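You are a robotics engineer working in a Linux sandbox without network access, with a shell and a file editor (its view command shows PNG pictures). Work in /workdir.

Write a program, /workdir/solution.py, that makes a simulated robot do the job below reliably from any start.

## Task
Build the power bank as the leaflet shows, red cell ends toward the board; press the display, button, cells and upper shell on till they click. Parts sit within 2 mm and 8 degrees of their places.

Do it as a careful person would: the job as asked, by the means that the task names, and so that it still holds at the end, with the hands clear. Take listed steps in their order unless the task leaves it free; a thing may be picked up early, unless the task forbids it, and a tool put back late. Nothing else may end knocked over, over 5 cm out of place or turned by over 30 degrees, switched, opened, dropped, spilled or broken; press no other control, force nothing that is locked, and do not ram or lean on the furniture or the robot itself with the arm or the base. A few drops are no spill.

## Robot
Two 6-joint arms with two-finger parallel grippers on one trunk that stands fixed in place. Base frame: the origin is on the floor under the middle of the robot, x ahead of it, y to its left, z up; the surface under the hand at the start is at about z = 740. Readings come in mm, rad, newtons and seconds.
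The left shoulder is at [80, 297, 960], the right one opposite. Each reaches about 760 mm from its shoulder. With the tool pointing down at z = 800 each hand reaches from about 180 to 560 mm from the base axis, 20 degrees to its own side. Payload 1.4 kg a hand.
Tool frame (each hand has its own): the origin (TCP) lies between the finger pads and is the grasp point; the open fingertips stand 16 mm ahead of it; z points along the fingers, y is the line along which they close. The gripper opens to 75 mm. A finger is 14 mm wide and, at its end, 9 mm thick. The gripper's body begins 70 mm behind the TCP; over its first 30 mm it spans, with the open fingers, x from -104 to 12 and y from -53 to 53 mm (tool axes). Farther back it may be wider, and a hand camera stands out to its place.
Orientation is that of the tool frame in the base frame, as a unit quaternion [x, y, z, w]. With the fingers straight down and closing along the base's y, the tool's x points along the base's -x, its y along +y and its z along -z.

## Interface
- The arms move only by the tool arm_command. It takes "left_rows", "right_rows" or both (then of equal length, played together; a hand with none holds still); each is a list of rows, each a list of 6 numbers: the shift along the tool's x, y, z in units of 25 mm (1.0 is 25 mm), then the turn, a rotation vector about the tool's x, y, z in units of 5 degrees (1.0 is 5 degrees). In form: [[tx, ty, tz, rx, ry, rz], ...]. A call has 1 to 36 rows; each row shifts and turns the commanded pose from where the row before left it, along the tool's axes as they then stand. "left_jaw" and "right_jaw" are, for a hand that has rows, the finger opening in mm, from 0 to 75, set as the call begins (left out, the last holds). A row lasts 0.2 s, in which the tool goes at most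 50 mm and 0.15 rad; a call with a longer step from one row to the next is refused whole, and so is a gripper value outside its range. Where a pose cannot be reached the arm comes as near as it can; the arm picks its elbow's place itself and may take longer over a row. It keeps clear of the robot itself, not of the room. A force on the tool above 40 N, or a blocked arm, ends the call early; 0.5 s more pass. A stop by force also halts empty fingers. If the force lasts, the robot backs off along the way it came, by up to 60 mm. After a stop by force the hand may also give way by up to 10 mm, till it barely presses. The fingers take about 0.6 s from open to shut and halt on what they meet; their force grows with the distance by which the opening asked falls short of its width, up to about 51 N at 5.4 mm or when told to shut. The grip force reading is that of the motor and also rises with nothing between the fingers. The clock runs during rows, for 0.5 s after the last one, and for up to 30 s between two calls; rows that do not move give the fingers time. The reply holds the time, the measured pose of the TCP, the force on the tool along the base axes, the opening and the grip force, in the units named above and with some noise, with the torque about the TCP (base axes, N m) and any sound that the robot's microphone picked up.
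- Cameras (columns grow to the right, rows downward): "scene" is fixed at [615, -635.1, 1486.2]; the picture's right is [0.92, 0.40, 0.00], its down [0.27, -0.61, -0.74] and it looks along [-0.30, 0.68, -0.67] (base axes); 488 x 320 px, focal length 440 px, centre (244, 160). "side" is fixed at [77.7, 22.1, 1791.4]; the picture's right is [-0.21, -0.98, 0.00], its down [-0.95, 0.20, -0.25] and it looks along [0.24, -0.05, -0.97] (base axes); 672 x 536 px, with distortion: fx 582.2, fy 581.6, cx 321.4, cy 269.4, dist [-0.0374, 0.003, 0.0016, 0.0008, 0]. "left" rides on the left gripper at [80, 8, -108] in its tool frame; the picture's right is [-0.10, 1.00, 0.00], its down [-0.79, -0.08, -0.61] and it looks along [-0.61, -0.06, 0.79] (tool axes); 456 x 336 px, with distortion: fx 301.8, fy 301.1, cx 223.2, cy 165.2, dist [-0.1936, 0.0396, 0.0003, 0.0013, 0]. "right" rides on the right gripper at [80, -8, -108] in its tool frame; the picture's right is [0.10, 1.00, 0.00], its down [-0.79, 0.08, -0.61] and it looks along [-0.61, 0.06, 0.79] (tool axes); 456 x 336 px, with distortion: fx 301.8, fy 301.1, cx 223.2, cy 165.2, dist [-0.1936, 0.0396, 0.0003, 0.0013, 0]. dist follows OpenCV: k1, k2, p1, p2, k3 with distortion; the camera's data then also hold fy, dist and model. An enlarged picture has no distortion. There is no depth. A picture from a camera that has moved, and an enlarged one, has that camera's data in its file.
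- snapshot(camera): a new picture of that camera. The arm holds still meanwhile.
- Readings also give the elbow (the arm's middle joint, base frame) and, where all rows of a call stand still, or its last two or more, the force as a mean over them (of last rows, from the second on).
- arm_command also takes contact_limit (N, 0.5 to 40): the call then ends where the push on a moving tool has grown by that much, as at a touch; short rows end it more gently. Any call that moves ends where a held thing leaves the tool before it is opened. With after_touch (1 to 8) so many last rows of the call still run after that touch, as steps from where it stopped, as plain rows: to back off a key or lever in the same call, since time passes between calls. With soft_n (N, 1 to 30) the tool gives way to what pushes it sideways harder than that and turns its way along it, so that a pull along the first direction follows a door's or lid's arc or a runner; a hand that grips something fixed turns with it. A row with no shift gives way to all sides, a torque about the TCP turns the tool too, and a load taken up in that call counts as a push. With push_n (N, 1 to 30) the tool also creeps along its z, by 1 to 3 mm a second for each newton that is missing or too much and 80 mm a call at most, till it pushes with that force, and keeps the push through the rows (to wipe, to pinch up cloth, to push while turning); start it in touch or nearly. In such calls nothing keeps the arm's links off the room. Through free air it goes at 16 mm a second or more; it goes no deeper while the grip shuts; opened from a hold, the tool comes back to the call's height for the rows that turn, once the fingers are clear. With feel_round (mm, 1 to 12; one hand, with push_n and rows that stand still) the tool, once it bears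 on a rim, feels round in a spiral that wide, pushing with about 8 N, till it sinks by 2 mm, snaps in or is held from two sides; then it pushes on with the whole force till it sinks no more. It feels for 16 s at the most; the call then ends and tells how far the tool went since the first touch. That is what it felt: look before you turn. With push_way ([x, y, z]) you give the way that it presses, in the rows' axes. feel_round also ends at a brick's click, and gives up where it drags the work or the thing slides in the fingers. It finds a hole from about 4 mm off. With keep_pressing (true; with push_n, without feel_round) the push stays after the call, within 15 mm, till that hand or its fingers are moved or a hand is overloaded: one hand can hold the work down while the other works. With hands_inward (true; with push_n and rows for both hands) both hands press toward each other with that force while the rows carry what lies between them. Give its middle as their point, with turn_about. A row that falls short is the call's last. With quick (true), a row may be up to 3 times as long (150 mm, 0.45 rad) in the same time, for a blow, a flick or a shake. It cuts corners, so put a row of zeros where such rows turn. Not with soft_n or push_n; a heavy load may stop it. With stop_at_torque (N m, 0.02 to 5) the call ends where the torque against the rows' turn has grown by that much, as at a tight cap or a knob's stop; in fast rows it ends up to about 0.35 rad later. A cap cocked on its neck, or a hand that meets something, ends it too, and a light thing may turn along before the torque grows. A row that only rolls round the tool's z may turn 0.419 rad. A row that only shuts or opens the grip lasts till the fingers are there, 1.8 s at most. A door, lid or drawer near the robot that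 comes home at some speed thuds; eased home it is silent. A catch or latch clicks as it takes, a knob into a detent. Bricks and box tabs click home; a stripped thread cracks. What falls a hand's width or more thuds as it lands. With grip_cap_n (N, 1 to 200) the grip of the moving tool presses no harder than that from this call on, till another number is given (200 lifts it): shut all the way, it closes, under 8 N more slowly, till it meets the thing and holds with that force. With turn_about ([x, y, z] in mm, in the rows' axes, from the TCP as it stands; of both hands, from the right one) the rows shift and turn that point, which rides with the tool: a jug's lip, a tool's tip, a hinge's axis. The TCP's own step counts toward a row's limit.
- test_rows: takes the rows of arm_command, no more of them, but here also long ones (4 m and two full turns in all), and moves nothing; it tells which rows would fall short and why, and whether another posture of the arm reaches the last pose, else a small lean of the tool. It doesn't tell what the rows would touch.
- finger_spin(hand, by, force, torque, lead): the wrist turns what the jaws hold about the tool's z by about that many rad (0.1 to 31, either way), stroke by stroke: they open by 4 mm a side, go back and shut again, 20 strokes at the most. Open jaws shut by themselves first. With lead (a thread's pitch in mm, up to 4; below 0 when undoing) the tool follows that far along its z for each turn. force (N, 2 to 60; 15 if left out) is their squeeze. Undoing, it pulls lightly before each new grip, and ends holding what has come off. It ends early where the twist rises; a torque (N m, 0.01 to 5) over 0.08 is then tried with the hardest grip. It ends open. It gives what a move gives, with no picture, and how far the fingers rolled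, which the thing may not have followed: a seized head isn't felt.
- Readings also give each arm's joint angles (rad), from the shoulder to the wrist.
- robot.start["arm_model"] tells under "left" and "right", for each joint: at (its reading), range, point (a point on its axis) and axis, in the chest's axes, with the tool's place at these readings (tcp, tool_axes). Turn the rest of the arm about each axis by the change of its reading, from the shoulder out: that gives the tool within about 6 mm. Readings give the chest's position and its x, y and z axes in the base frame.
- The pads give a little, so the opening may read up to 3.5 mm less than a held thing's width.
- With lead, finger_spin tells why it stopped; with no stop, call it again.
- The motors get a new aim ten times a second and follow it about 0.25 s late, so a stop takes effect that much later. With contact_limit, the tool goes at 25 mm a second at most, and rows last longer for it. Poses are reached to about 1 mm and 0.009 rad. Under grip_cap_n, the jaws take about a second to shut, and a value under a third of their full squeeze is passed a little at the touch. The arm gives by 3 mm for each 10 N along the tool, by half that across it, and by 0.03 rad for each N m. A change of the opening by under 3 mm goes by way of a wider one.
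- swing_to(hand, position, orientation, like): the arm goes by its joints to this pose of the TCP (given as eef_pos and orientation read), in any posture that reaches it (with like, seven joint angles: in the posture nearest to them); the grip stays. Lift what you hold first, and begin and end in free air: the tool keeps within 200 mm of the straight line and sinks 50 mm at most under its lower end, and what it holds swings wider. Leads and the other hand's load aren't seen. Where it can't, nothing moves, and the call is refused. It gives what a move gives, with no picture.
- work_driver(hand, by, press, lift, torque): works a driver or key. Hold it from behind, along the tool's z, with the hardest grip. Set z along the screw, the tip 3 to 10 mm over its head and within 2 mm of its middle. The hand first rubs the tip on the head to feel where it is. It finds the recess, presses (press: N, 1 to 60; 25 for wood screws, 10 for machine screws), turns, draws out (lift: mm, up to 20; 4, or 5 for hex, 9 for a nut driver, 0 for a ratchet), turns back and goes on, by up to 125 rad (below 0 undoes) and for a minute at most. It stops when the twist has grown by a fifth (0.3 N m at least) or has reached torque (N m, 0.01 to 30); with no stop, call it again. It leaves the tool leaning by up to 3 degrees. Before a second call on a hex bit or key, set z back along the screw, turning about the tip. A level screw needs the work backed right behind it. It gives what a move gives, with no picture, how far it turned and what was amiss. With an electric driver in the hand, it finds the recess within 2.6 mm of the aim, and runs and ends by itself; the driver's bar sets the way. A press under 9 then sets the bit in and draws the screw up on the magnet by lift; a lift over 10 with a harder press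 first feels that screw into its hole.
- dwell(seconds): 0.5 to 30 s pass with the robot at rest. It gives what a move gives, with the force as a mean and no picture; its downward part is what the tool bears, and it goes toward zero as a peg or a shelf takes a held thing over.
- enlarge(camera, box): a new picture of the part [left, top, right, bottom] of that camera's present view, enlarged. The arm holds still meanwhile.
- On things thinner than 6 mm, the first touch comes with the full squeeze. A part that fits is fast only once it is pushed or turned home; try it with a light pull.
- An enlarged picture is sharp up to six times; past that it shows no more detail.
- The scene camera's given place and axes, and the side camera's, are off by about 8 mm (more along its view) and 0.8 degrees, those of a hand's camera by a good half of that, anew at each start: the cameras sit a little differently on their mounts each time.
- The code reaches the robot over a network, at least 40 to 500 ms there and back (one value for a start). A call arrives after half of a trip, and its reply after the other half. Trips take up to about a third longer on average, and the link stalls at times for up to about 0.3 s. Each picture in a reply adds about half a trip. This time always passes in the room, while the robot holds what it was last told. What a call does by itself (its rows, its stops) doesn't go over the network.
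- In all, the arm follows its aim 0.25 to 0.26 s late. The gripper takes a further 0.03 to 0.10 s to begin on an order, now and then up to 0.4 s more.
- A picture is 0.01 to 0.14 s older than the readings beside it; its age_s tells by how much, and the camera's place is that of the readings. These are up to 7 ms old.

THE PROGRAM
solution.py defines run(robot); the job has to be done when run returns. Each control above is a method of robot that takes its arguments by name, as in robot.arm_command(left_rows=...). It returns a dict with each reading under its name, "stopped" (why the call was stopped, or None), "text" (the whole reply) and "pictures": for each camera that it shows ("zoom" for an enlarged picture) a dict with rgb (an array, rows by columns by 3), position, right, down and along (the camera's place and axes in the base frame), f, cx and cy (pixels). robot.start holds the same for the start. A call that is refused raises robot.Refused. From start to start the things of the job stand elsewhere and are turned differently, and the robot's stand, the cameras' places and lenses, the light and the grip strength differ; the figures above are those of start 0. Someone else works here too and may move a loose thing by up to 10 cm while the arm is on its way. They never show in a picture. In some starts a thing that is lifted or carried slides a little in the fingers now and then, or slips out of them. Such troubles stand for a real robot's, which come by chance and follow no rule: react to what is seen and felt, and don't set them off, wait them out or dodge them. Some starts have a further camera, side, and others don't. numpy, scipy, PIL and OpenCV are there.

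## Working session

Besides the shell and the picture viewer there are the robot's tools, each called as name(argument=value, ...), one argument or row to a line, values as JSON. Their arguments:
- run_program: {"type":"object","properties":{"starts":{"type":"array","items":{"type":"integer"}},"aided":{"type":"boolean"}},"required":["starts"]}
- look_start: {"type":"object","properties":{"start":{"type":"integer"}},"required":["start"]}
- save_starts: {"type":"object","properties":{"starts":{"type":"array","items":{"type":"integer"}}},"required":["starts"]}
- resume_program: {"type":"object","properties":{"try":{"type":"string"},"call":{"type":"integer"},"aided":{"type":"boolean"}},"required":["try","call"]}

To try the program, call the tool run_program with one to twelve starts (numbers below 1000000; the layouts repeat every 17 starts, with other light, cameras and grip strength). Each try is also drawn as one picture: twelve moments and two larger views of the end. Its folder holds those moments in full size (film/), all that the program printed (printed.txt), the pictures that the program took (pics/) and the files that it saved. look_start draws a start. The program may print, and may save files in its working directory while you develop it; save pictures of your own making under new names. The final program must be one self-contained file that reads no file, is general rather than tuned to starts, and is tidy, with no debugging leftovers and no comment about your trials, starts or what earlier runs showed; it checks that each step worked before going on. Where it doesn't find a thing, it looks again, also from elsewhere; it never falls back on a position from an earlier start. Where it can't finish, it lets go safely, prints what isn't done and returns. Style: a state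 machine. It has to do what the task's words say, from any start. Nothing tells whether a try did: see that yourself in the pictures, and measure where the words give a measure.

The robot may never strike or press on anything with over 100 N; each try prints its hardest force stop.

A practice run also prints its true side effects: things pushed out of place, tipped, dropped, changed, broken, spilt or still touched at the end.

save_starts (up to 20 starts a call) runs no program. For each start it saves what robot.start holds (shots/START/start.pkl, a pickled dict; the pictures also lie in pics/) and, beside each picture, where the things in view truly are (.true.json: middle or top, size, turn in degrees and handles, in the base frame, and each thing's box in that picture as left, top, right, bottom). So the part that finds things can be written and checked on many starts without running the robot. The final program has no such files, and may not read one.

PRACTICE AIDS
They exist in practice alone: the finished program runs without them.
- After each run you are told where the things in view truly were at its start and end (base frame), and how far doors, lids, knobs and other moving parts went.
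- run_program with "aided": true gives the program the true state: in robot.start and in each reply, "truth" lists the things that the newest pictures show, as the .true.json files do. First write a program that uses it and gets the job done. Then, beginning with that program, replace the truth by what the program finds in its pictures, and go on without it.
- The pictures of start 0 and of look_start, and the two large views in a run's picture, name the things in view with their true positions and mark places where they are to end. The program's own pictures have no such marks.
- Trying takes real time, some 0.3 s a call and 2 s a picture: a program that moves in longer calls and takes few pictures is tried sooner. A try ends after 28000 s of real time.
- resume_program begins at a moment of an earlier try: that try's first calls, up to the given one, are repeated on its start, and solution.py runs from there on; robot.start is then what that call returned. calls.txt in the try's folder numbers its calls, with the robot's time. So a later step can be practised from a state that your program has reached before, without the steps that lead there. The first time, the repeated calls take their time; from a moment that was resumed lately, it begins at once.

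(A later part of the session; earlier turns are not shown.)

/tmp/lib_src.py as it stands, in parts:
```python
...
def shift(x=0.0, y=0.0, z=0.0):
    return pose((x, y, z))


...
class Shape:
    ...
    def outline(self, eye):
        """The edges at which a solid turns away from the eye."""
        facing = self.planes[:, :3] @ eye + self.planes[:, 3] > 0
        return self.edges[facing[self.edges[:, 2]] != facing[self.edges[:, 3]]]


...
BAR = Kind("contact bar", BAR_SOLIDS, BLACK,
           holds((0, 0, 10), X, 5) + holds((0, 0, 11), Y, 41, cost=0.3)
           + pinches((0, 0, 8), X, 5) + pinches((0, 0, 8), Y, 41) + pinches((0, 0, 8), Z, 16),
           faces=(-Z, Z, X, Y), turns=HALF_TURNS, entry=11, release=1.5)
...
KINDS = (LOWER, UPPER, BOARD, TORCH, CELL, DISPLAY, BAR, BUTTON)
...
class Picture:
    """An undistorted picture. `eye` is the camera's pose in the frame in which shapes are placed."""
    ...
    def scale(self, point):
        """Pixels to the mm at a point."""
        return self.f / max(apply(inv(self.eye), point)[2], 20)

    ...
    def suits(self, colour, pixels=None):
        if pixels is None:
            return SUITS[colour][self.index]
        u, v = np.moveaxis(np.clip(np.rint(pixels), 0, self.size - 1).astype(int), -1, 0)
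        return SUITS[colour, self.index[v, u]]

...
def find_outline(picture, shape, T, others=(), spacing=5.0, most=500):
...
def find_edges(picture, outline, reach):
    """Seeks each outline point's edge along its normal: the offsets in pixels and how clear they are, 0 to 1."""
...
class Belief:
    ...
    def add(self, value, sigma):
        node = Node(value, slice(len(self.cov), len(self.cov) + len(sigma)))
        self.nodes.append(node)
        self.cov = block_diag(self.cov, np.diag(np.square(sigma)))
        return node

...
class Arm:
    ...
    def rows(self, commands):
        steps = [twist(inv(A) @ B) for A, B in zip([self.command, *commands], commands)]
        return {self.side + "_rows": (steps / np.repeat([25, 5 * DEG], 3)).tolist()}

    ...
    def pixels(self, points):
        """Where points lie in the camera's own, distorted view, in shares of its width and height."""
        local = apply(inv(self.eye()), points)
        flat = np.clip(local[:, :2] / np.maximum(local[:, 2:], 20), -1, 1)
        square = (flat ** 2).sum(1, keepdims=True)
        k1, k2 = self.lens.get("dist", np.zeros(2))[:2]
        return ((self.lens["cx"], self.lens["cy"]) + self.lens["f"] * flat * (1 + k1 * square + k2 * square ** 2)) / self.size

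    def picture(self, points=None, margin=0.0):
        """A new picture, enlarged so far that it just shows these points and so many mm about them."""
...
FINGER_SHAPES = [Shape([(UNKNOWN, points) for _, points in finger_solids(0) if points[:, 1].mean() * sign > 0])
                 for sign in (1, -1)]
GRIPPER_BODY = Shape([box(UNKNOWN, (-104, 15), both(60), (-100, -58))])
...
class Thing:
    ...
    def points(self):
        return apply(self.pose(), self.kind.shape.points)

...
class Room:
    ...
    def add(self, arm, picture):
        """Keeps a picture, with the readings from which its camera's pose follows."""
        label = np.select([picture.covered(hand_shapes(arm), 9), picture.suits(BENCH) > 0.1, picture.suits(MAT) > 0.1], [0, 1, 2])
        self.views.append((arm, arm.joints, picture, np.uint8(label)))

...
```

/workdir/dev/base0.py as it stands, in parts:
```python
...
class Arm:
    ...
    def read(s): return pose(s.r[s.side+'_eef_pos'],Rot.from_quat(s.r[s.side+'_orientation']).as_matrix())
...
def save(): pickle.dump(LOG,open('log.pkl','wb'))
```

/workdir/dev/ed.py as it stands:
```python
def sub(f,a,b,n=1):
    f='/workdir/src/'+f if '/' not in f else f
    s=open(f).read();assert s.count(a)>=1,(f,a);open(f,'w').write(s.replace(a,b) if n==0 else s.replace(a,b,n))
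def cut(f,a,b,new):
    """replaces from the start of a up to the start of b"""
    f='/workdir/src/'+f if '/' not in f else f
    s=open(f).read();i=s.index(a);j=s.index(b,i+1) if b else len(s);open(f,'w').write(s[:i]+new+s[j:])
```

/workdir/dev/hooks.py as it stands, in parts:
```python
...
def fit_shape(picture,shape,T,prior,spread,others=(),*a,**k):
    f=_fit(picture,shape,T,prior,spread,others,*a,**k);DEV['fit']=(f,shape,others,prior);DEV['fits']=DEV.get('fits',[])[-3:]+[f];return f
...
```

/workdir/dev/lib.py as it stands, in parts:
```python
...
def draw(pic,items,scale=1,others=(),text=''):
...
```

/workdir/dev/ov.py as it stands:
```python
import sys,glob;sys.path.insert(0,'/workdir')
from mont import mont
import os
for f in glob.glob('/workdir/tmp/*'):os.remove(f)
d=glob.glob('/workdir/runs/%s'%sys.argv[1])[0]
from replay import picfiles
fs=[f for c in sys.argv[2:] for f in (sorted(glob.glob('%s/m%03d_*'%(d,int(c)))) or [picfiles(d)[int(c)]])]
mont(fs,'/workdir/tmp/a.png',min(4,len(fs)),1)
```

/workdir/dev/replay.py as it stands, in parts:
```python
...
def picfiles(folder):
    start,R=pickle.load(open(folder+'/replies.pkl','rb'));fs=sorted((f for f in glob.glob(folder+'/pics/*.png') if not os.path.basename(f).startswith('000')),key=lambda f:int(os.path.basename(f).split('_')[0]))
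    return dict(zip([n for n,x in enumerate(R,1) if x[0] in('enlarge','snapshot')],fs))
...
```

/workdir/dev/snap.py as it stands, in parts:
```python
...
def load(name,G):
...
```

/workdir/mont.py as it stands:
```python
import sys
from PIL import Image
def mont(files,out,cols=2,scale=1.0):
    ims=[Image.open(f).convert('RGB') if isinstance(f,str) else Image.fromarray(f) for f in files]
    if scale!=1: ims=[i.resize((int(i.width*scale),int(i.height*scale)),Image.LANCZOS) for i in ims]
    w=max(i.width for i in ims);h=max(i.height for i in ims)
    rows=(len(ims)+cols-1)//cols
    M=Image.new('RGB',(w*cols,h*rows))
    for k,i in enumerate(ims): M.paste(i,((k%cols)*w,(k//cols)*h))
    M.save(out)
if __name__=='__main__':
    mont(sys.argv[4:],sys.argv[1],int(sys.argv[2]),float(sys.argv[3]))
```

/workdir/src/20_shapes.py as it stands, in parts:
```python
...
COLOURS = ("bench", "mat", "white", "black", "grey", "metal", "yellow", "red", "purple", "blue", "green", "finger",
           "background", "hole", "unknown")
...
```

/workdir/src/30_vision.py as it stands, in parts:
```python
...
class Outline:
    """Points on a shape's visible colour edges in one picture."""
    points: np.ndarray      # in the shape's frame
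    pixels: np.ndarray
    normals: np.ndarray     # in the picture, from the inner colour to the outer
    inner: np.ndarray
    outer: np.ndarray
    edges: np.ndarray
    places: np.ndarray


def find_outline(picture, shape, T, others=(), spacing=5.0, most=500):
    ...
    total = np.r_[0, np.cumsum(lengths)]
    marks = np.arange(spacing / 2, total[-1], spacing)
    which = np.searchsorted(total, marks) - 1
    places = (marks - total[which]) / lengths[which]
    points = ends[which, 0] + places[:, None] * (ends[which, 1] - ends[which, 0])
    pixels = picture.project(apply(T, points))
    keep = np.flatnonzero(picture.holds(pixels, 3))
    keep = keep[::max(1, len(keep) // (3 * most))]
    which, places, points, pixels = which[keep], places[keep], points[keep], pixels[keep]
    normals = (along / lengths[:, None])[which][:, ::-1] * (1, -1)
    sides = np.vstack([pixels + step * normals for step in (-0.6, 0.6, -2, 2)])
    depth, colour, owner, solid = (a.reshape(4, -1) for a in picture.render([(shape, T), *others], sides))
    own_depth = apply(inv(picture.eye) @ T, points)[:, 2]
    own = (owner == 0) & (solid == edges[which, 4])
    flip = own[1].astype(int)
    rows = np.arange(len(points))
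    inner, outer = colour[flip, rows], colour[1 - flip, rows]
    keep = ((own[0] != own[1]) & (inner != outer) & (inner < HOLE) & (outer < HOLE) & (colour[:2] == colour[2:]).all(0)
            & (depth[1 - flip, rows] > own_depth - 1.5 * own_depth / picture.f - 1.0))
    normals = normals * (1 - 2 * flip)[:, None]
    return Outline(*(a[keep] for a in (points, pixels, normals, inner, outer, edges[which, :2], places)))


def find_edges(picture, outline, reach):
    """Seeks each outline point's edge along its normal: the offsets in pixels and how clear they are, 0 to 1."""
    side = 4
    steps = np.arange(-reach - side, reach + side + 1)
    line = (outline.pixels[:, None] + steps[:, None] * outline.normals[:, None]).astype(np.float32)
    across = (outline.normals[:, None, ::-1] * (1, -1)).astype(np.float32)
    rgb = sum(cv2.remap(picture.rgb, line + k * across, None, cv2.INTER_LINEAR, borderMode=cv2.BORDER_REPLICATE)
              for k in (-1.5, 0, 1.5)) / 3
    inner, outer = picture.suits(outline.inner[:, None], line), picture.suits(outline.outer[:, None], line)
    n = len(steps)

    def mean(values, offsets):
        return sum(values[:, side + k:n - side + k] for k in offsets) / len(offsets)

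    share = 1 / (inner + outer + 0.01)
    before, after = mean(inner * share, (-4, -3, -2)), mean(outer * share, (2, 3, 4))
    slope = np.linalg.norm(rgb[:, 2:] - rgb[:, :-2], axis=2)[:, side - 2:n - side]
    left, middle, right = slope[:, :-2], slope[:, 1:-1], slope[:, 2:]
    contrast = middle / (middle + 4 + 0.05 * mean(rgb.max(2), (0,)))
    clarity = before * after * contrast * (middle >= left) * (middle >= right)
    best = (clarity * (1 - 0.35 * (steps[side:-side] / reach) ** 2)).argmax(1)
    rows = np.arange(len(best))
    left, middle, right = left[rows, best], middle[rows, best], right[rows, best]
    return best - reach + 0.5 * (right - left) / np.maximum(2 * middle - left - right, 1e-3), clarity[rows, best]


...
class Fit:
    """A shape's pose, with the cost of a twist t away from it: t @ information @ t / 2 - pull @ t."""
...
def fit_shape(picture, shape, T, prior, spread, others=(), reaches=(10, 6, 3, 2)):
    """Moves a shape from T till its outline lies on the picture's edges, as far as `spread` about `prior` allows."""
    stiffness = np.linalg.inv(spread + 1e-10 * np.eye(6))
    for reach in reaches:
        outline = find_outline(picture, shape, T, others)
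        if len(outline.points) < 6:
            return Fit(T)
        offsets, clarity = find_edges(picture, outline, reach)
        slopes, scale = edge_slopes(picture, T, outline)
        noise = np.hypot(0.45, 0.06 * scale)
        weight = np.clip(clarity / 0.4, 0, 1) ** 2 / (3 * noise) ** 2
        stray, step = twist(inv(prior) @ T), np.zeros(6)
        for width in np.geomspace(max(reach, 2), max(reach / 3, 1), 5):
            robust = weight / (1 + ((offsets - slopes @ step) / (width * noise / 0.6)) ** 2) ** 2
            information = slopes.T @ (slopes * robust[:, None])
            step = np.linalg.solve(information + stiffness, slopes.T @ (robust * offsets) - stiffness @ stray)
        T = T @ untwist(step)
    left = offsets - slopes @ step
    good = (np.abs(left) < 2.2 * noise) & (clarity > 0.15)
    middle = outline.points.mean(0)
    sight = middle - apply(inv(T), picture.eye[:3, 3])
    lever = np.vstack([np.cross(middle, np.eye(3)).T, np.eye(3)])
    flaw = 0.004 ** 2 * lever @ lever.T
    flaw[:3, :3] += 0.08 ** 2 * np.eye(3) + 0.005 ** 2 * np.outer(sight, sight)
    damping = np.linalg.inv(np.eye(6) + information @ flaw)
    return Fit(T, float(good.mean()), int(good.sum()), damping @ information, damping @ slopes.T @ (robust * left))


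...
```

```bash
cd /workdir
cd dev; cat > recs.py <<'E'
"""records(kind, pattern): logged measurements with their pictures rebuilt"""
exec(open('/workdir/dev/lib.py').read())
from replay import picfiles
KN={k.name:k for k in KINDS}
def records(kind,pattern='0[12]*',calls=None):
    for d in sorted(glob.glob('/workdir/runs/'+pattern)):
        try: log=pickle.load(open(d+'/log.pkl','rb'));fs=picfiles(d)
        except Exception: continue
        seen=set()
        for e in log:
            if not isinstance(e,dict) or e.get('kind')!=kind or 'hand' not in e or e['call'] not in fs or e['call'] in seen or calls and e['call'] not in calls or e['balance'] is None: continue
            seen.add(e['call'])
            pic=Picture(dict(rgb=np.array(Image.open(fs[e['call']]).convert('RGB')),f=e['f'],cx=e['centre'][0],cy=e['centre'][1]),e['balance'],e['eye'])
            others=[(GRIPPER_BODY,e['hand'])]+[(s,e['hand']@shift(y=g*e['width']/2)) for s,g in zip(FINGER_SHAPES,(1,-1))]
            others+=[(KN[t[0]].shape,t[1]) for k,t in enumerate(e['things']) if t and k!=e['me']]
            yield d.split('/')[-1],e,pic,others
E
cat > t21.py <<'E'
exec(open('/workdir/dev/recs.py').read())
for d,e,pic,others in records('contact bar','023_start68',(412,420,449,182,165)):
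    o=find_outline(pic,BAR.shape,e['T'],others);off,cl=find_edges(pic,o,4)
    print(e['call'],'scale %.1f'%pic.scale(e['T'][:3,3]),'bal',np.round(e['balance'],2))
    for a,b in sorted(set(zip(o.inner,o.outer))):
        m=(o.inner==a)&(o.outer==b);k=np.flatnonzero(m)[m.sum()//2]
        line=np.int32(np.rint(o.pixels[k]+np.arange(-5,6,2)[:,None]*o.normals[k]))
        print('  ',a,b,m.sum(),'off',np.percentile(off[m],[20,50,80]).round(1),'cl',np.percentile(cl[m],[20,50,80]).round(2),pic.rgb[line[:,1],line[:,0]].astype(int).tolist())
print(COLOURS,METAL,BLACK,BACKGROUND)
E
python3 t21.py; sed -n 1,10p ../src/20_shapes.py
```

```text
165 scale 6.5 bal [ 5.26 -0.13 -0.17]
   3 12 90 off [-1.9 -1.1 -0.9] cl [0.01 0.02 0.88] [[103, 119, 93], [82, 98, 76], [108, 125, 102], [126, 145, 118], [126, 145, 119], [128, 148, 121]]
   5 3 68 off [-0.2  0.2  0.3] cl [0.04 0.06 0.68] [[110, 128, 98], [110, 128, 99], [110, 129, 101], [89, 105, 82], [96, 112, 91], [110, 126, 104]]
   5 12 36 off [0.1 0.2 0.3] cl [0.68 0.71 0.75] [[142, 133, 117], [141, 134, 118], [132, 131, 113], [148, 161, 136], [151, 171, 144], [152, 172, 145]]
182 scale 7.0 bal [ 5.26 -0.13 -0.17]
   3 12 126 off [-0.   0.1  0.1] cl [0.71 0.84 0.86] [[67, 63, 59], [64, 61, 57], [51, 52, 45], [97, 108, 92], [111, 126, 105], [109, 125, 103]]
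   5 3 90 off [-2.9 -2.7 -2.5] cl [0.04 0.09 0.12] [[254, 254, 253], [218, 213, 203], [145, 138, 124], [94, 89, 79], [82, 77, 71], [74, 71, 66]]
   5 12 34 off [-2.7 -2.6 -2.3] cl [0.   0.01 0.04] [[254, 254, 252], [224, 220, 211], [151, 146, 130], [105, 105, 89], [88, 93, 78], [91, 98, 83]]
412 scale 6.5 bal [ 5.26 -0.13 -0.17]
   3 12 86 off [-1.8 -1.  -0.9] cl [0.01 0.02 0.88] [[72, 85, 69], [79, 94, 75], [101, 117, 94], [120, 137, 112], [119, 138, 112], [118, 138, 112]]
   5 3 67 off [-2.8  0.2  0.3] cl [0.04 0.07 0.6 ] [[242, 242, 240], [173, 168, 156], [128, 119, 106], [85, 80, 73], [82, 78, 75], [82, 78, 75]]
   5 12 35 off [0.2 0.2 0.3] cl [0.67 0.72 0.74] [[138, 130, 114], [130, 123, 107], [116, 119, 98], [150, 165, 140], [151, 172, 144], [152, 173, 144]]
420 scale 5.9 bal [ 5.26 -0.13 -0.17]
   3 12 59 off [-0.8 -0.2 -0. ] cl [0.12 0.81 0.84] [[53, 61, 49], [61, 70, 57], [59, 68, 54], [48, 56, 44], [56, 63, 52], [59, 66, 55]]
   5 3 26 off [-2.4 -2.1 -0.1] cl [0.07 0.09 0.34] [[231, 231, 229], [211, 206, 196], [158, 149, 137], [128, 120, 111], [119, 112, 105], [112, 105, 100]]
   5 12 31 off [-1.2  1.6  3. ] cl [0.1  0.22 0.29] [[150, 141, 130], [140, 132, 120], [122, 117, 103], [125, 129, 111], [127, 139, 118], [125, 138, 117]]
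449 scale 7.0 bal [ 5.26 -0.13 -0.17]
   3 12 127 off [-0.8  0.   0.2] cl [0.16 0.74 0.82] [[54, 53, 49], [46, 45, 41], [35, 37, 31], [82, 91, 78], [87, 97, 82], [90, 100, 84]]
   5 3 55 off [-3.  -2.9 -2.3] cl [0.06 0.16 0.34] [[228, 227, 225], [166, 160, 151], [113, 107, 95], [77, 73, 65], [68, 65, 60], [64, 61, 57]]
   5 12 35 off [-0.1 -0.   0.1] cl [0.23 0.27 0.31] [[47, 46, 42], [43, 42, 39], [46, 50, 42], [83, 93, 80], [80, 92, 77], [81, 92, 77]]
('bench', 'mat', 'white', 'black', 'grey', 'metal', 'yellow', 'red', 'purple', 'blue', 'green', 'finger', 'background', 'hole', 'unknown') 5 3 12
# ---------------------------------------------------------------------------
# Shapes: unions of convex solids, each of one colour
# ---------------------------------------------------------------------------

COLOURS = ("bench", "mat", "white", "black", "grey", "metal", "yellow", "red", "purple", "blue", "green", "finger",
           "background", "hole", "unknown")
(BENCH, MAT, WHITE, BLACK, GREY, METAL, YELLOW, RED, PURPLE, BLUE, GREEN, FINGER,
 BACKGROUND, HOLE, UNKNOWN) = range(len(COLOURS))
```

```bash
cd /workdir; awk '$1>=428 && $1<=447' runs/023_start68/notes.txt | cut -c1-150; cd dev; python3 ov.py 023_start68 431 436 441 445
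```

```text
428   rec contact bar True 0.86 0.92 72 1.00 [372.5, -198.2, 744.3] [-0.0, -0.0, -1.0]
428   see contact bar 0.92 72 [-0.6 1.7 -3.7 | -1.8 -0.3 -179.9]
428 MOVE contact bar right 1 True 2.11
431 UNSEEN contact bar 0.00 0 [-0.0 -0.0 0.0 | 0.0 -0.0 -0.0]
431   rec contact bar False -1.00 0.00 0 0.00 [0.0, 0.0, 8.0] [-0.0, -0.0, -1.0]
433   rec contact bar True 0.86 0.97 104 1.00 [350.2, -275.0, 739.9] [1.0, 0.0, 0.0]
433   see contact bar 0.97 104 [2.5 -0.4 15.5 | 178.0 -3.1 1.4]
433 MOVE contact bar right 102 False 9.07
436 UNSEEN contact bar 0.47 107 [0.9 -1.7 -2.1 | -0.1 0.0 -0.1]
436   rec contact bar False 0.81 0.48 108 1.00 [347.8, -272.6, 741.5] [1.0, 0.0, 0.0]
436   rec contact bar* False 0.81 0.60 108 1.00 [347.8, -272.4, 741.4] [1.0, 0.0, 0.0]
438   rec contact bar False 0.42 0.38 43 0.97 [188.7, -222.4, 742.5] [1.0, 0.0, 0.0]
438   rec contact bar* False 0.58 0.31 40 0.90 [188.4, -226.8, 742.6] [1.0, 0.0, 0.0]
439   rec contact bar False 0.46 0.27 29 0.97 [189.6, -227.4, 743.2] [1.0, 0.0, 0.0]
439   rec contact bar* False 0.44 0.29 31 0.95 [192.8, -226.9, 747.8] [-0.0, -0.0, -1.0]
440   rec contact bar False 0.79 0.56 81 1.00 [348.9, -272.7, 742.2] [1.0, 0.0, 0.0]
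440   rec contact bar* True 0.77 0.68 78 1.00 [348.9, -272.6, 742.1] [1.0, 0.0, 0.0]
441   rec contact bar True 0.71 0.67 85 1.00 [349.1, -272.7, 742.4] [1.0, 0.0, 0.0]
441   rec contact bar* False 0.79 0.58 79 1.00 [349.1, -272.6, 741.6] [1.0, 0.0, 0.0]
441   see contact bar 0.67 85 [1.6 -0.1 -1.3 | 68.8 -0.8 -163.0]
441 MOVE contact bar right 100 False 10.49
445   see contact bar 0.68 135 [-0.3 0.8 1.5 | -0.2 -0.1 0.0]
445   rec contact bar False 0.89 0.52 119 1.00 [348.3, -272.0, 742.5] [1.0, 0.0, 0.0]
445   rec contact bar* True 0.88 0.66 119 1.00 [348.3, -271.8, 742.3] [1.0, 0.0, 0.0]
447   see contact bar 0.67 142 [-0.8 -0.6 -0.0 | 0.2 0.0 0.0]
447 align 0 3.43 [-1.4 2.7 5.6 | -1.2 -0.4 -0.5]
```

```bash
cd /workdir; cat > /tmp/e.py <<'E'
exec(open('/workdir/dev/ed.py').read())
sub('30_vision.py',"""    outer: np.ndarray
    edges: np.ndarray
    places: np.ndarray
""","""    outer: np.ndarray
    glossy: np.ndarray      # whether glare or a mirror image may hide the edge
""")
sub('30_vision.py',"""    which, places, points, pixels = which[keep], places[keep], points[keep], pixels[keep]
""","""    which, points, pixels = which[keep], points[keep], pixels[keep]
""")
sub('30_vision.py',"""    return Outline(*(a[keep] for a in (points, pixels, normals, inner, outer, edges[which, :2], places)))
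""","""    grazing = np.abs(depth[2 + flip, rows].clip(0, 1e4) - own_depth) > 5 * own_depth / picture.f
    glossy = (inner == METAL) | (outer == METAL) | (inner == BLACK) & grazing
    return Outline(*(a[keep] for a in (points, pixels, normals, inner, outer, glossy)))
""")
sub('30_vision.py',"""    return Fit(T, float(good.mean()), int(good.sum()),""","""    support = float(np.average(good, weights=np.where(outline.glossy & ~good, 0.3, 1)))
    return Fit(T, support, int(good.sum()),""")
E
python3 /tmp/e.py; grep -n "\.edges\|\.places" src/*.py dev/hooks.py dev/lib.py; cd dev; cat > t22.py <<'E'
exec(open('/workdir/dev/recs.py').read())
for name in sys.argv[1:]:
    kind=KN[name];rows=[];ims=[]
    for k,(d,e,pic,others) in enumerate(records(name)):
        if e['ok'] and e['support']>.75 and k%8: continue
        f=fit_shape(pic,kind.shape,e['T'],e['T'],np.diag(np.square([.7,.7,.7,.03,.03,.03])),others)
        rows.append((e['ok'],e['support'],f.support))
        if not e['ok'] and e['support']>.15: ims.append((-f.support,len(ims),draw(pic,[(kind.shape,f.T)],1,others,'%s %d %.2f>%.2f'%(d[1:],e['call'],e['support'],f.support))))
    r=np.array(rows,float);ok=r[:,0]>0
    print(name,ok.sum(),'ok',np.percentile(r[ok,1],[0,5,25,50]),np.percentile(r[ok,2],[0,5,25,50]),'failed',(~ok).sum(),'now',(r[~ok,2]>.5).sum())
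    ims=[i[2] for i in sorted(ims)]
    if ims: mont(ims[:30],'/workdir/tmp/%s.png'%name[:3],6,.7)
E
rm -f ../tmp/*; python3 t22.py 'contact bar' display
```

```text
src/20_shapes.py:63:        self.edges = np.array(edges)
src/20_shapes.py:94:        return self.edges[facing[self.edges[:, 2]] != facing[self.edges[:, 3]]]
dev/lib.py:46:            dp=D[:,o.edges[:,0]]*(1-o.places)[:,None]+D[:,o.edges[:,1]]*o.places[:,None]
contact bar 273 ok [0.5  0.53 0.63 0.69] [0.59 0.69 0.78 0.84] failed 71 now 53
display 145 ok [0.5  0.55 0.68 0.74] [0.51 0.58 0.72 0.79] failed 48 now 28
```

View /workdir/tmp/dis.png

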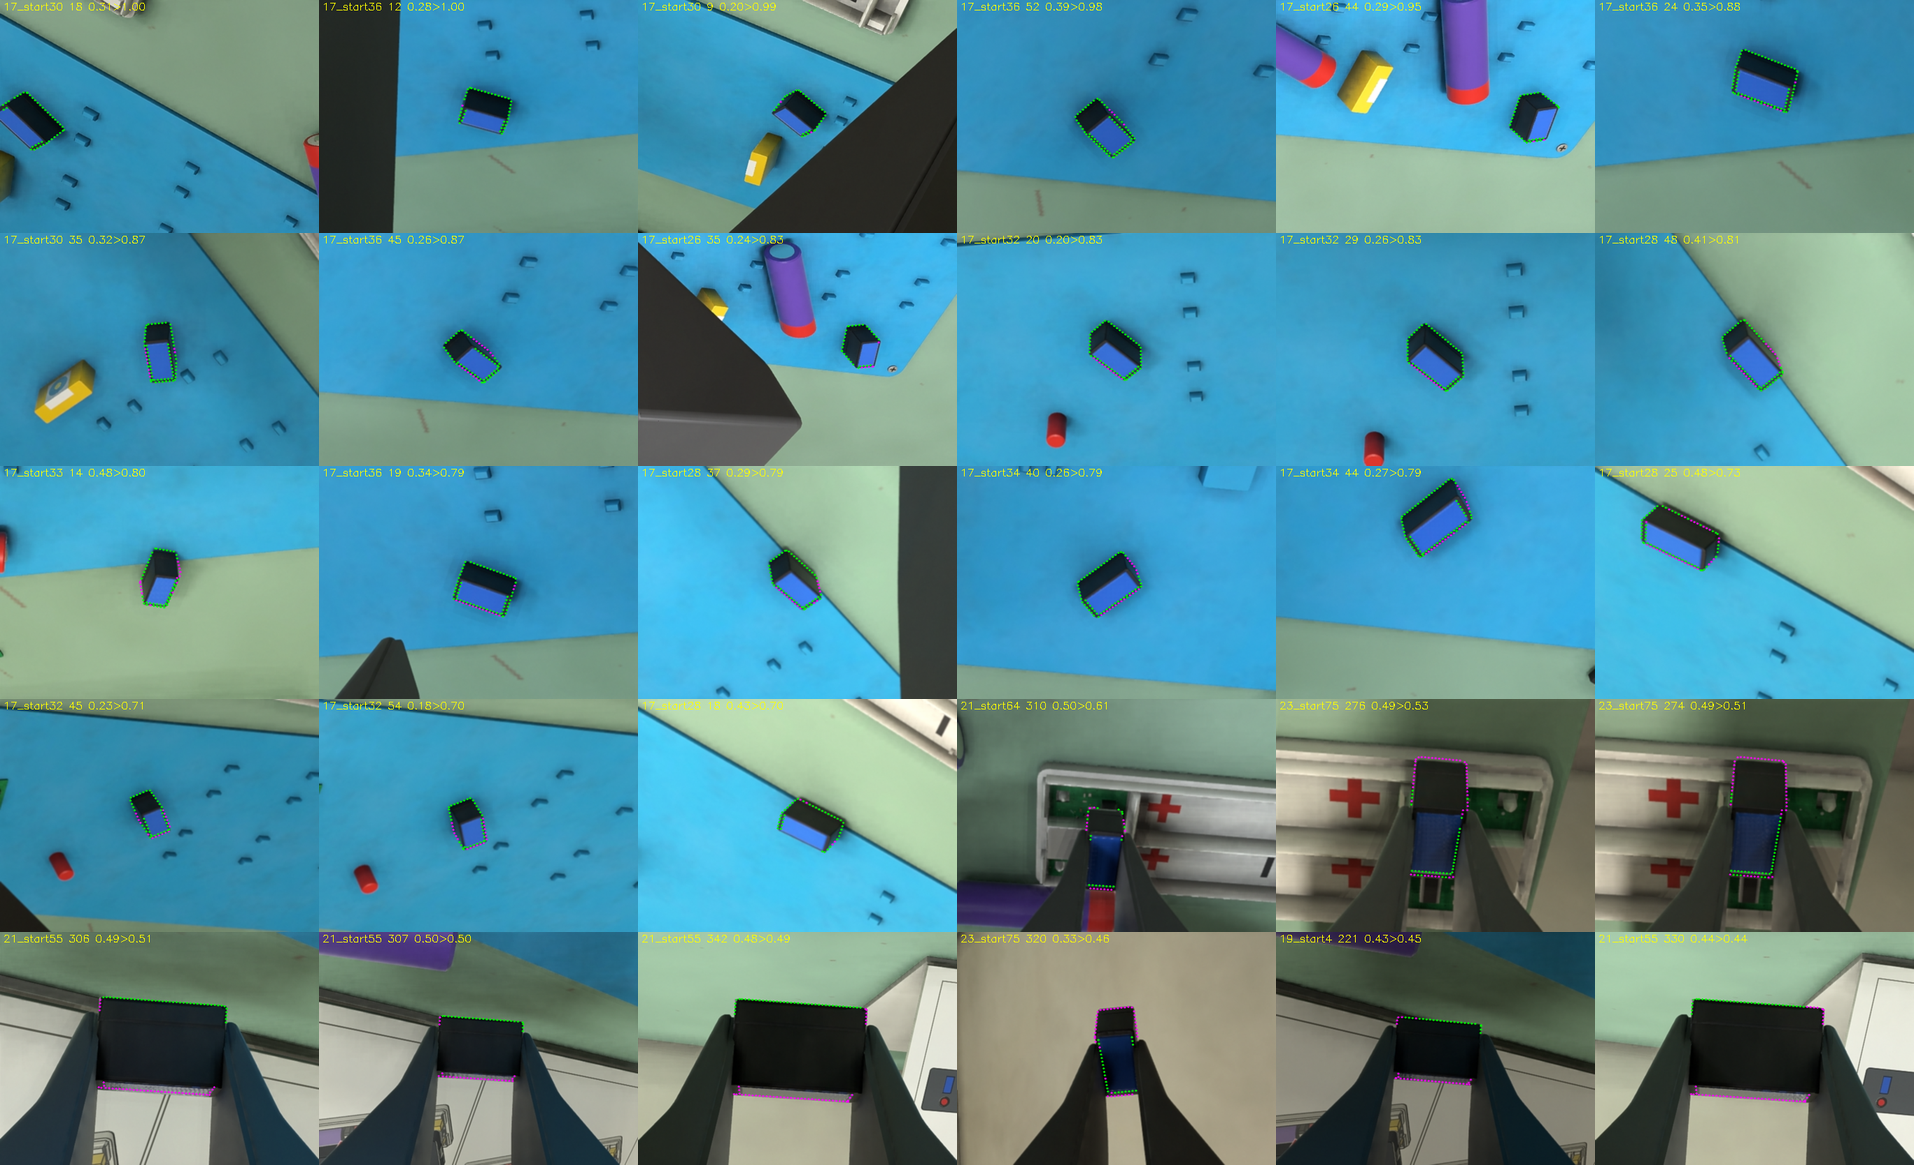

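View /workdir/tmp/con.png

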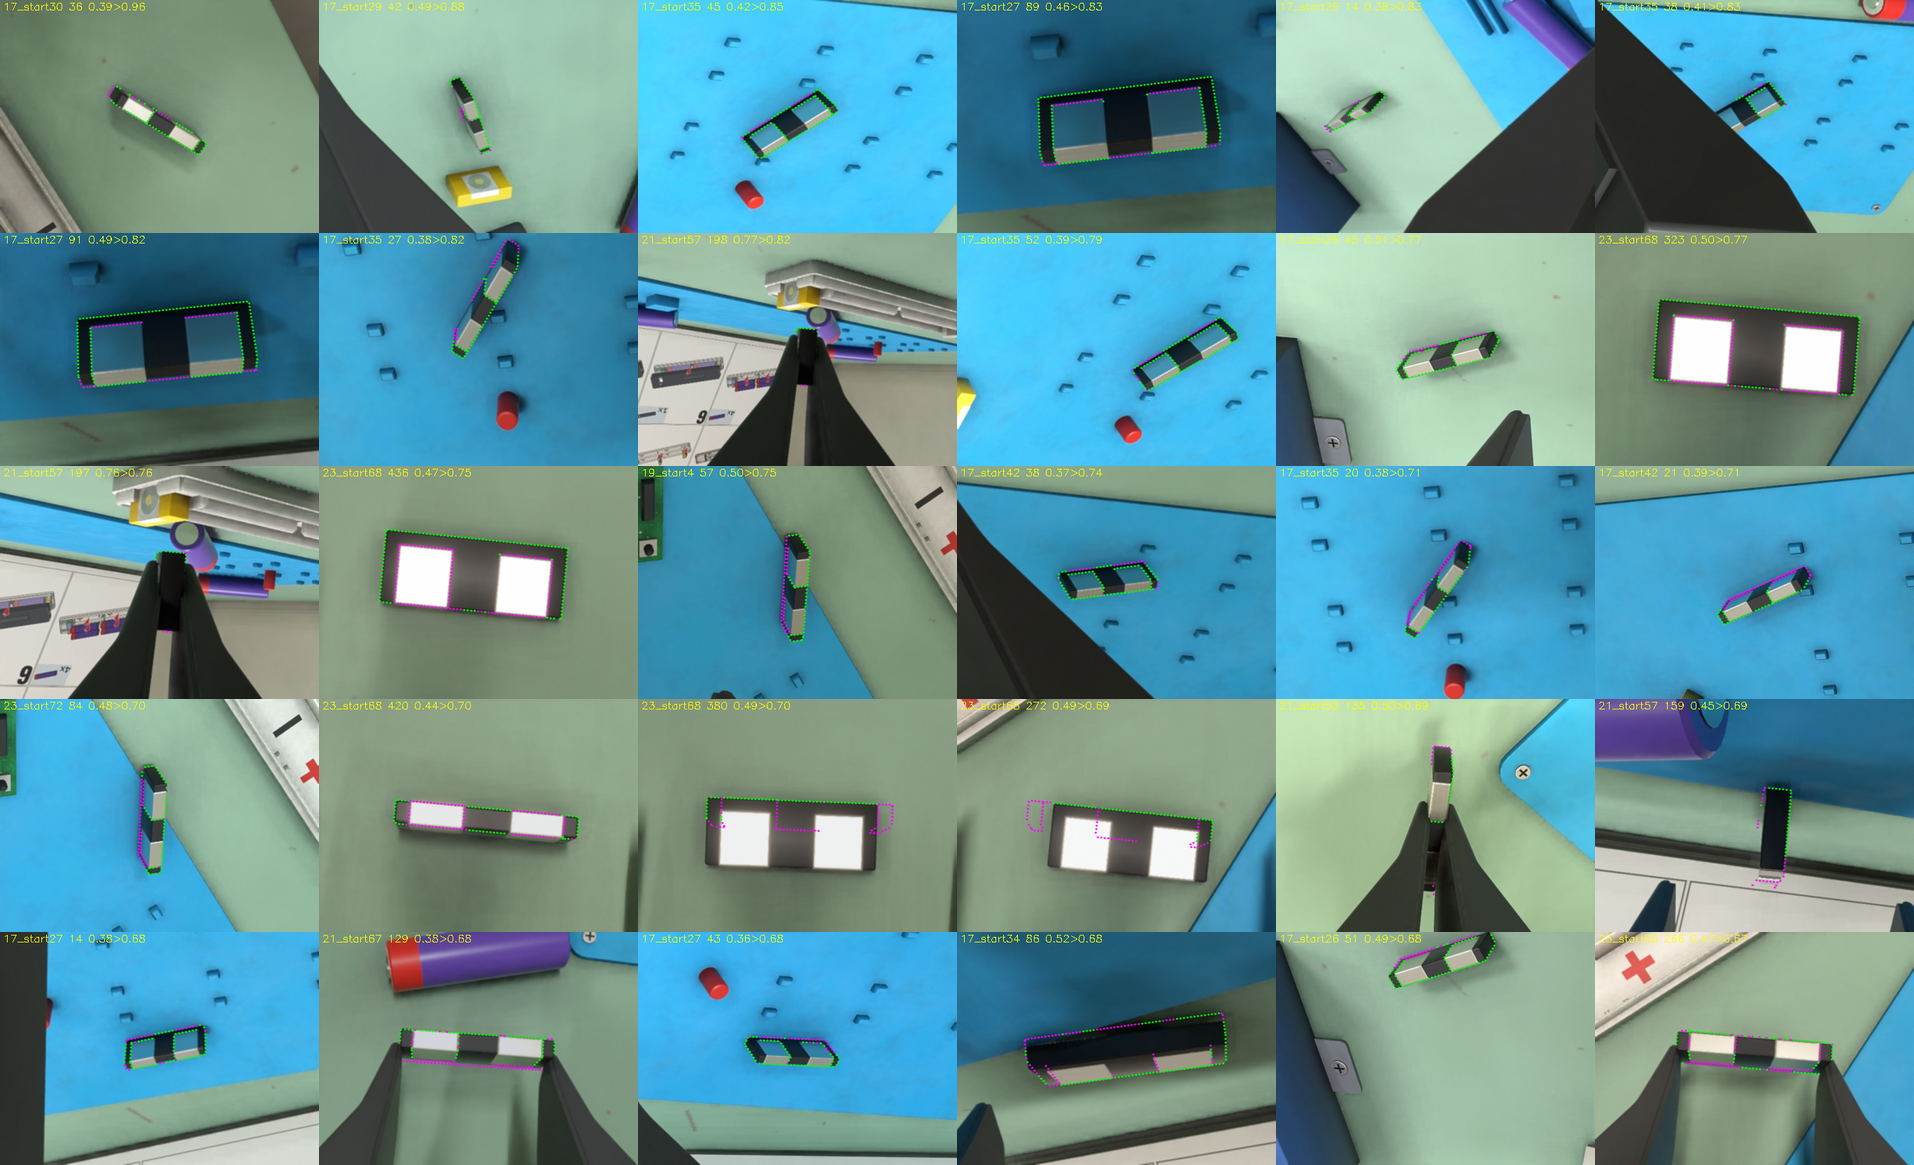

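```bash
cd /workdir/dev; cat > t21.py <<'E'
exec(open('/workdir/dev/recs.py').read())
kind=KN[sys.argv[1]]
for d,e,pic,others in records(sys.argv[1],sys.argv[2],[int(c) for c in sys.argv[3:]]):
    o=find_outline(pic,kind.shape,e['T'],others);off,cl=find_edges(pic,o,4)
    print(e['call'],'scale %.1f'%pic.scale(e['T'][:3,3]),'bal',np.round(e['balance'],2))
    for a,b in sorted(set(zip(o.inner,o.outer))):
        m=(o.inner==a)&(o.outer==b);k=np.flatnonzero(m)[m.sum()//2]
        line=np.int32(np.rint(o.pixels[k]+np.arange(-4,5,4)[:,None]*o.normals[k]))
        print('  ',COLOURS[a],COLOURS[b],m.sum(),'off',np.percentile(off[m],[20,50,80]).round(1),'cl',np.percentile(cl[m],[20,50,80]).round(2),pic.rgb[line[:,1],line[:,0]].astype(int).tolist(),pic.tone[line[2,1],line[2,0]],pic.suits(a,line)[[0,2]],pic.suits(b,line)[[0,2]])
E
python3 t21.py display 023_start75 276 320;python3 t21.py display 021_start64 310;python3 t21.py display 021_start55 330
```

```text
276 scale 6.3 bal [ 5.24 -0.14 -0.21]
   black metal 8 off [0.3 0.6 0.9] cl [0.04 0.12 0.23] [[82, 83, 83], [37, 35, 29], [31, 28, 23]] [-1.52  0.2   0.05] [0.1  0.37] [0.04 0.05]
   black green 5 off [0.8 0.9 1.7] cl [0.03 0.76 0.79] [[84, 85, 85], [25, 26, 19], [21, 40, 20]] [-1.33 -0.33 -0.28] [0.1  0.01] [0.   0.94]
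   black background 42 off [-3.9 -2.9 -0.3] cl [0.03 0.1  0.2 ] [[28, 30, 24], [33, 39, 28], [6, 30, 11]] [-1.54 -0.79 -0.42] [0.45 0.  ] [0.01 0.  ]
   blue black 30 off [-0.2 -0.1  0.2] cl [0.75 0.78 0.81] [[17, 27, 46], [12, 17, 26], [36, 37, 38]] [-1.36  0.12  0.23] [0.6 0. ] [0.01 0.25]
320 scale 4.6 bal [ 5.13 -0.15 -0.19]
   black background 37 off [-0.   0.2  0.8] cl [0.06 0.07 0.08] [[21, 22, 18], [59, 56, 45], [169, 162, 136]] [0.06 0.19 0.03] [0.37 0.01] [0. 0.]
   blue black 27 off [-0.7 -0.4  0.1] cl [0.34 0.63 0.79] [[1, 1, 7], [0, 2, 3], [13, 16, 20]] [-1.71  0.06  0.35] [0.08 0.  ] [0.01 0.27]
310 scale 4.3 bal [ 5.28 -0.2  -0.12]
   black white 11 off [-2.1 -2.   1.2] cl [0.01 0.02 0.74] [[21, 31, 54], [19, 16, 16], [104, 53, 50]] [-0.54  0.78  0.07] [0.02 0.  ] [0.03 0.  ]
   black green 11 off [-2.1 -0.4  0.6] cl [0.44 0.64 0.82] [[25, 31, 26], [38, 54, 43], [13, 50, 27]] [-1.17 -0.74 -0.36] [0.77 0.  ] [0.02 0.98]
   blue black 11 off [-0.1 -0.1  0.1] cl [0.63 0.68 0.71] [[3, 16, 42], [18, 26, 45], [15, 11, 12]] [-2.03  0.37  0.18] [0.89 0.  ] [0.   0.21]
330 scale 8.3 bal [ 5.29 -0.19 -0.16]
   black background 51 off [-0.   0.   0.2] cl [0.04 0.81 0.87] [[18, 21, 16], [59, 76, 61], [145, 176, 148]] [-0.06  0.    0.  ] [0.49 0.  ] [0.05 0.92]
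   blue black 6 off [-0.   0.2  1.5] cl [0. 0. 0.] [[106, 106, 94], [92, 91, 81], [63, 62, 52]] [-0.99  0.21  0.01] [0. 0.] [0.02 0.09]
   blue background 31 off [1.3 1.5 1.7] cl [0. 0. 0.] [[122, 122, 112], [142, 142, 128], [174, 174, 149]] [-0.07  0.19  0.02] [0. 0.] [0. 0.]
```

```bash
cd /workdir; cat > /tmp/e.py <<'E'
exec(open('/workdir/dev/ed.py').read())
sub('30_vision.py',"""    glossy: np.ndarray      # whether glare""","""    rim: np.ndarray         # whether the outer side lies off the shape, so that anything may show there
    glossy: np.ndarray      # whether glare""")
sub('30_vision.py',"""inner, outer, glossy)))""","""inner, outer, owner[1 - flip, rows] != 0, glossy)))""")
sub('30_vision.py',"""    n = len(steps)

    def mean(""","""    outer, n = np.maximum(outer, 0.02 * outline.rim[:, None] - inner), len(steps)

    def mean(""")
E
python3 /tmp/e.py; cd dev; sed -i "s/def records(kind,pattern='0\[12\]\*'/def records(kind,pattern='0[12][0-689]*'/" recs.py; rm -f ../tmp/*; python3 t22.py 'contact bar' display button torch board cell 'upper shell' 'lower shell'; cd ..; python3 -c "
from mont import mont;import glob
print(glob.glob('tmp/*'))"
```

```text
contact bar 247 ok [0.5  0.53 0.64 0.69] [0.59 0.69 0.79 0.84] failed 46 now 28
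display 127 ok [0.5  0.55 0.69 0.74] [0.55 0.6  0.72 0.81] failed 23 now 12
button 105 ok [0.5  0.6  0.73 0.94] [0.54 0.63 0.87 0.97] failed 46 now 37
torch 76 ok [0.5  0.6  0.72 0.94] [0.56 0.62 0.76 0.95] failed 10 now 7
board 92 ok [0.55 0.64 0.73 0.84] [0.69 0.74 0.83 0.93] failed 2 now 1
cell 474 ok [0.5  0.63 0.73 0.82] [0.35 0.66 0.77 0.86] failed 34 now 12
upper shell 55 ok [0.51 0.57 0.68 0.9 ] [0.56 0.65 0.77 0.91] failed 4 now 2
lower shell 835 ok [0.5  0.62 0.68 0.71] [0.   0.73 0.93 0.95] failed 19 now 11
['tmp/cel.png', 'tmp/dis.png', 'tmp/but.png', 'tmp/upp.png', 'tmp/low.png', 'tmp/boa.png', 'tmp/tor.png', 'tmp/con.png']
```

```bash
cd /workdir; python3 -c "
from PIL import Image
ims=[Image.open('tmp/%s.png'%n) for n in ('cel','low','tor','but')]
rows=[i.crop((0,0,i.width,min(i.height,233*k))) for i,k in zip(ims,(3,2,1,1))]
M=Image.new('RGB',(max(r.width for r in rows),sum(r.height for r in rows)));y=0
for r in rows: M.paste(r,(0,y));y+=r.height
M.save('tmp/a.png')"
```

```text
(no output)
```

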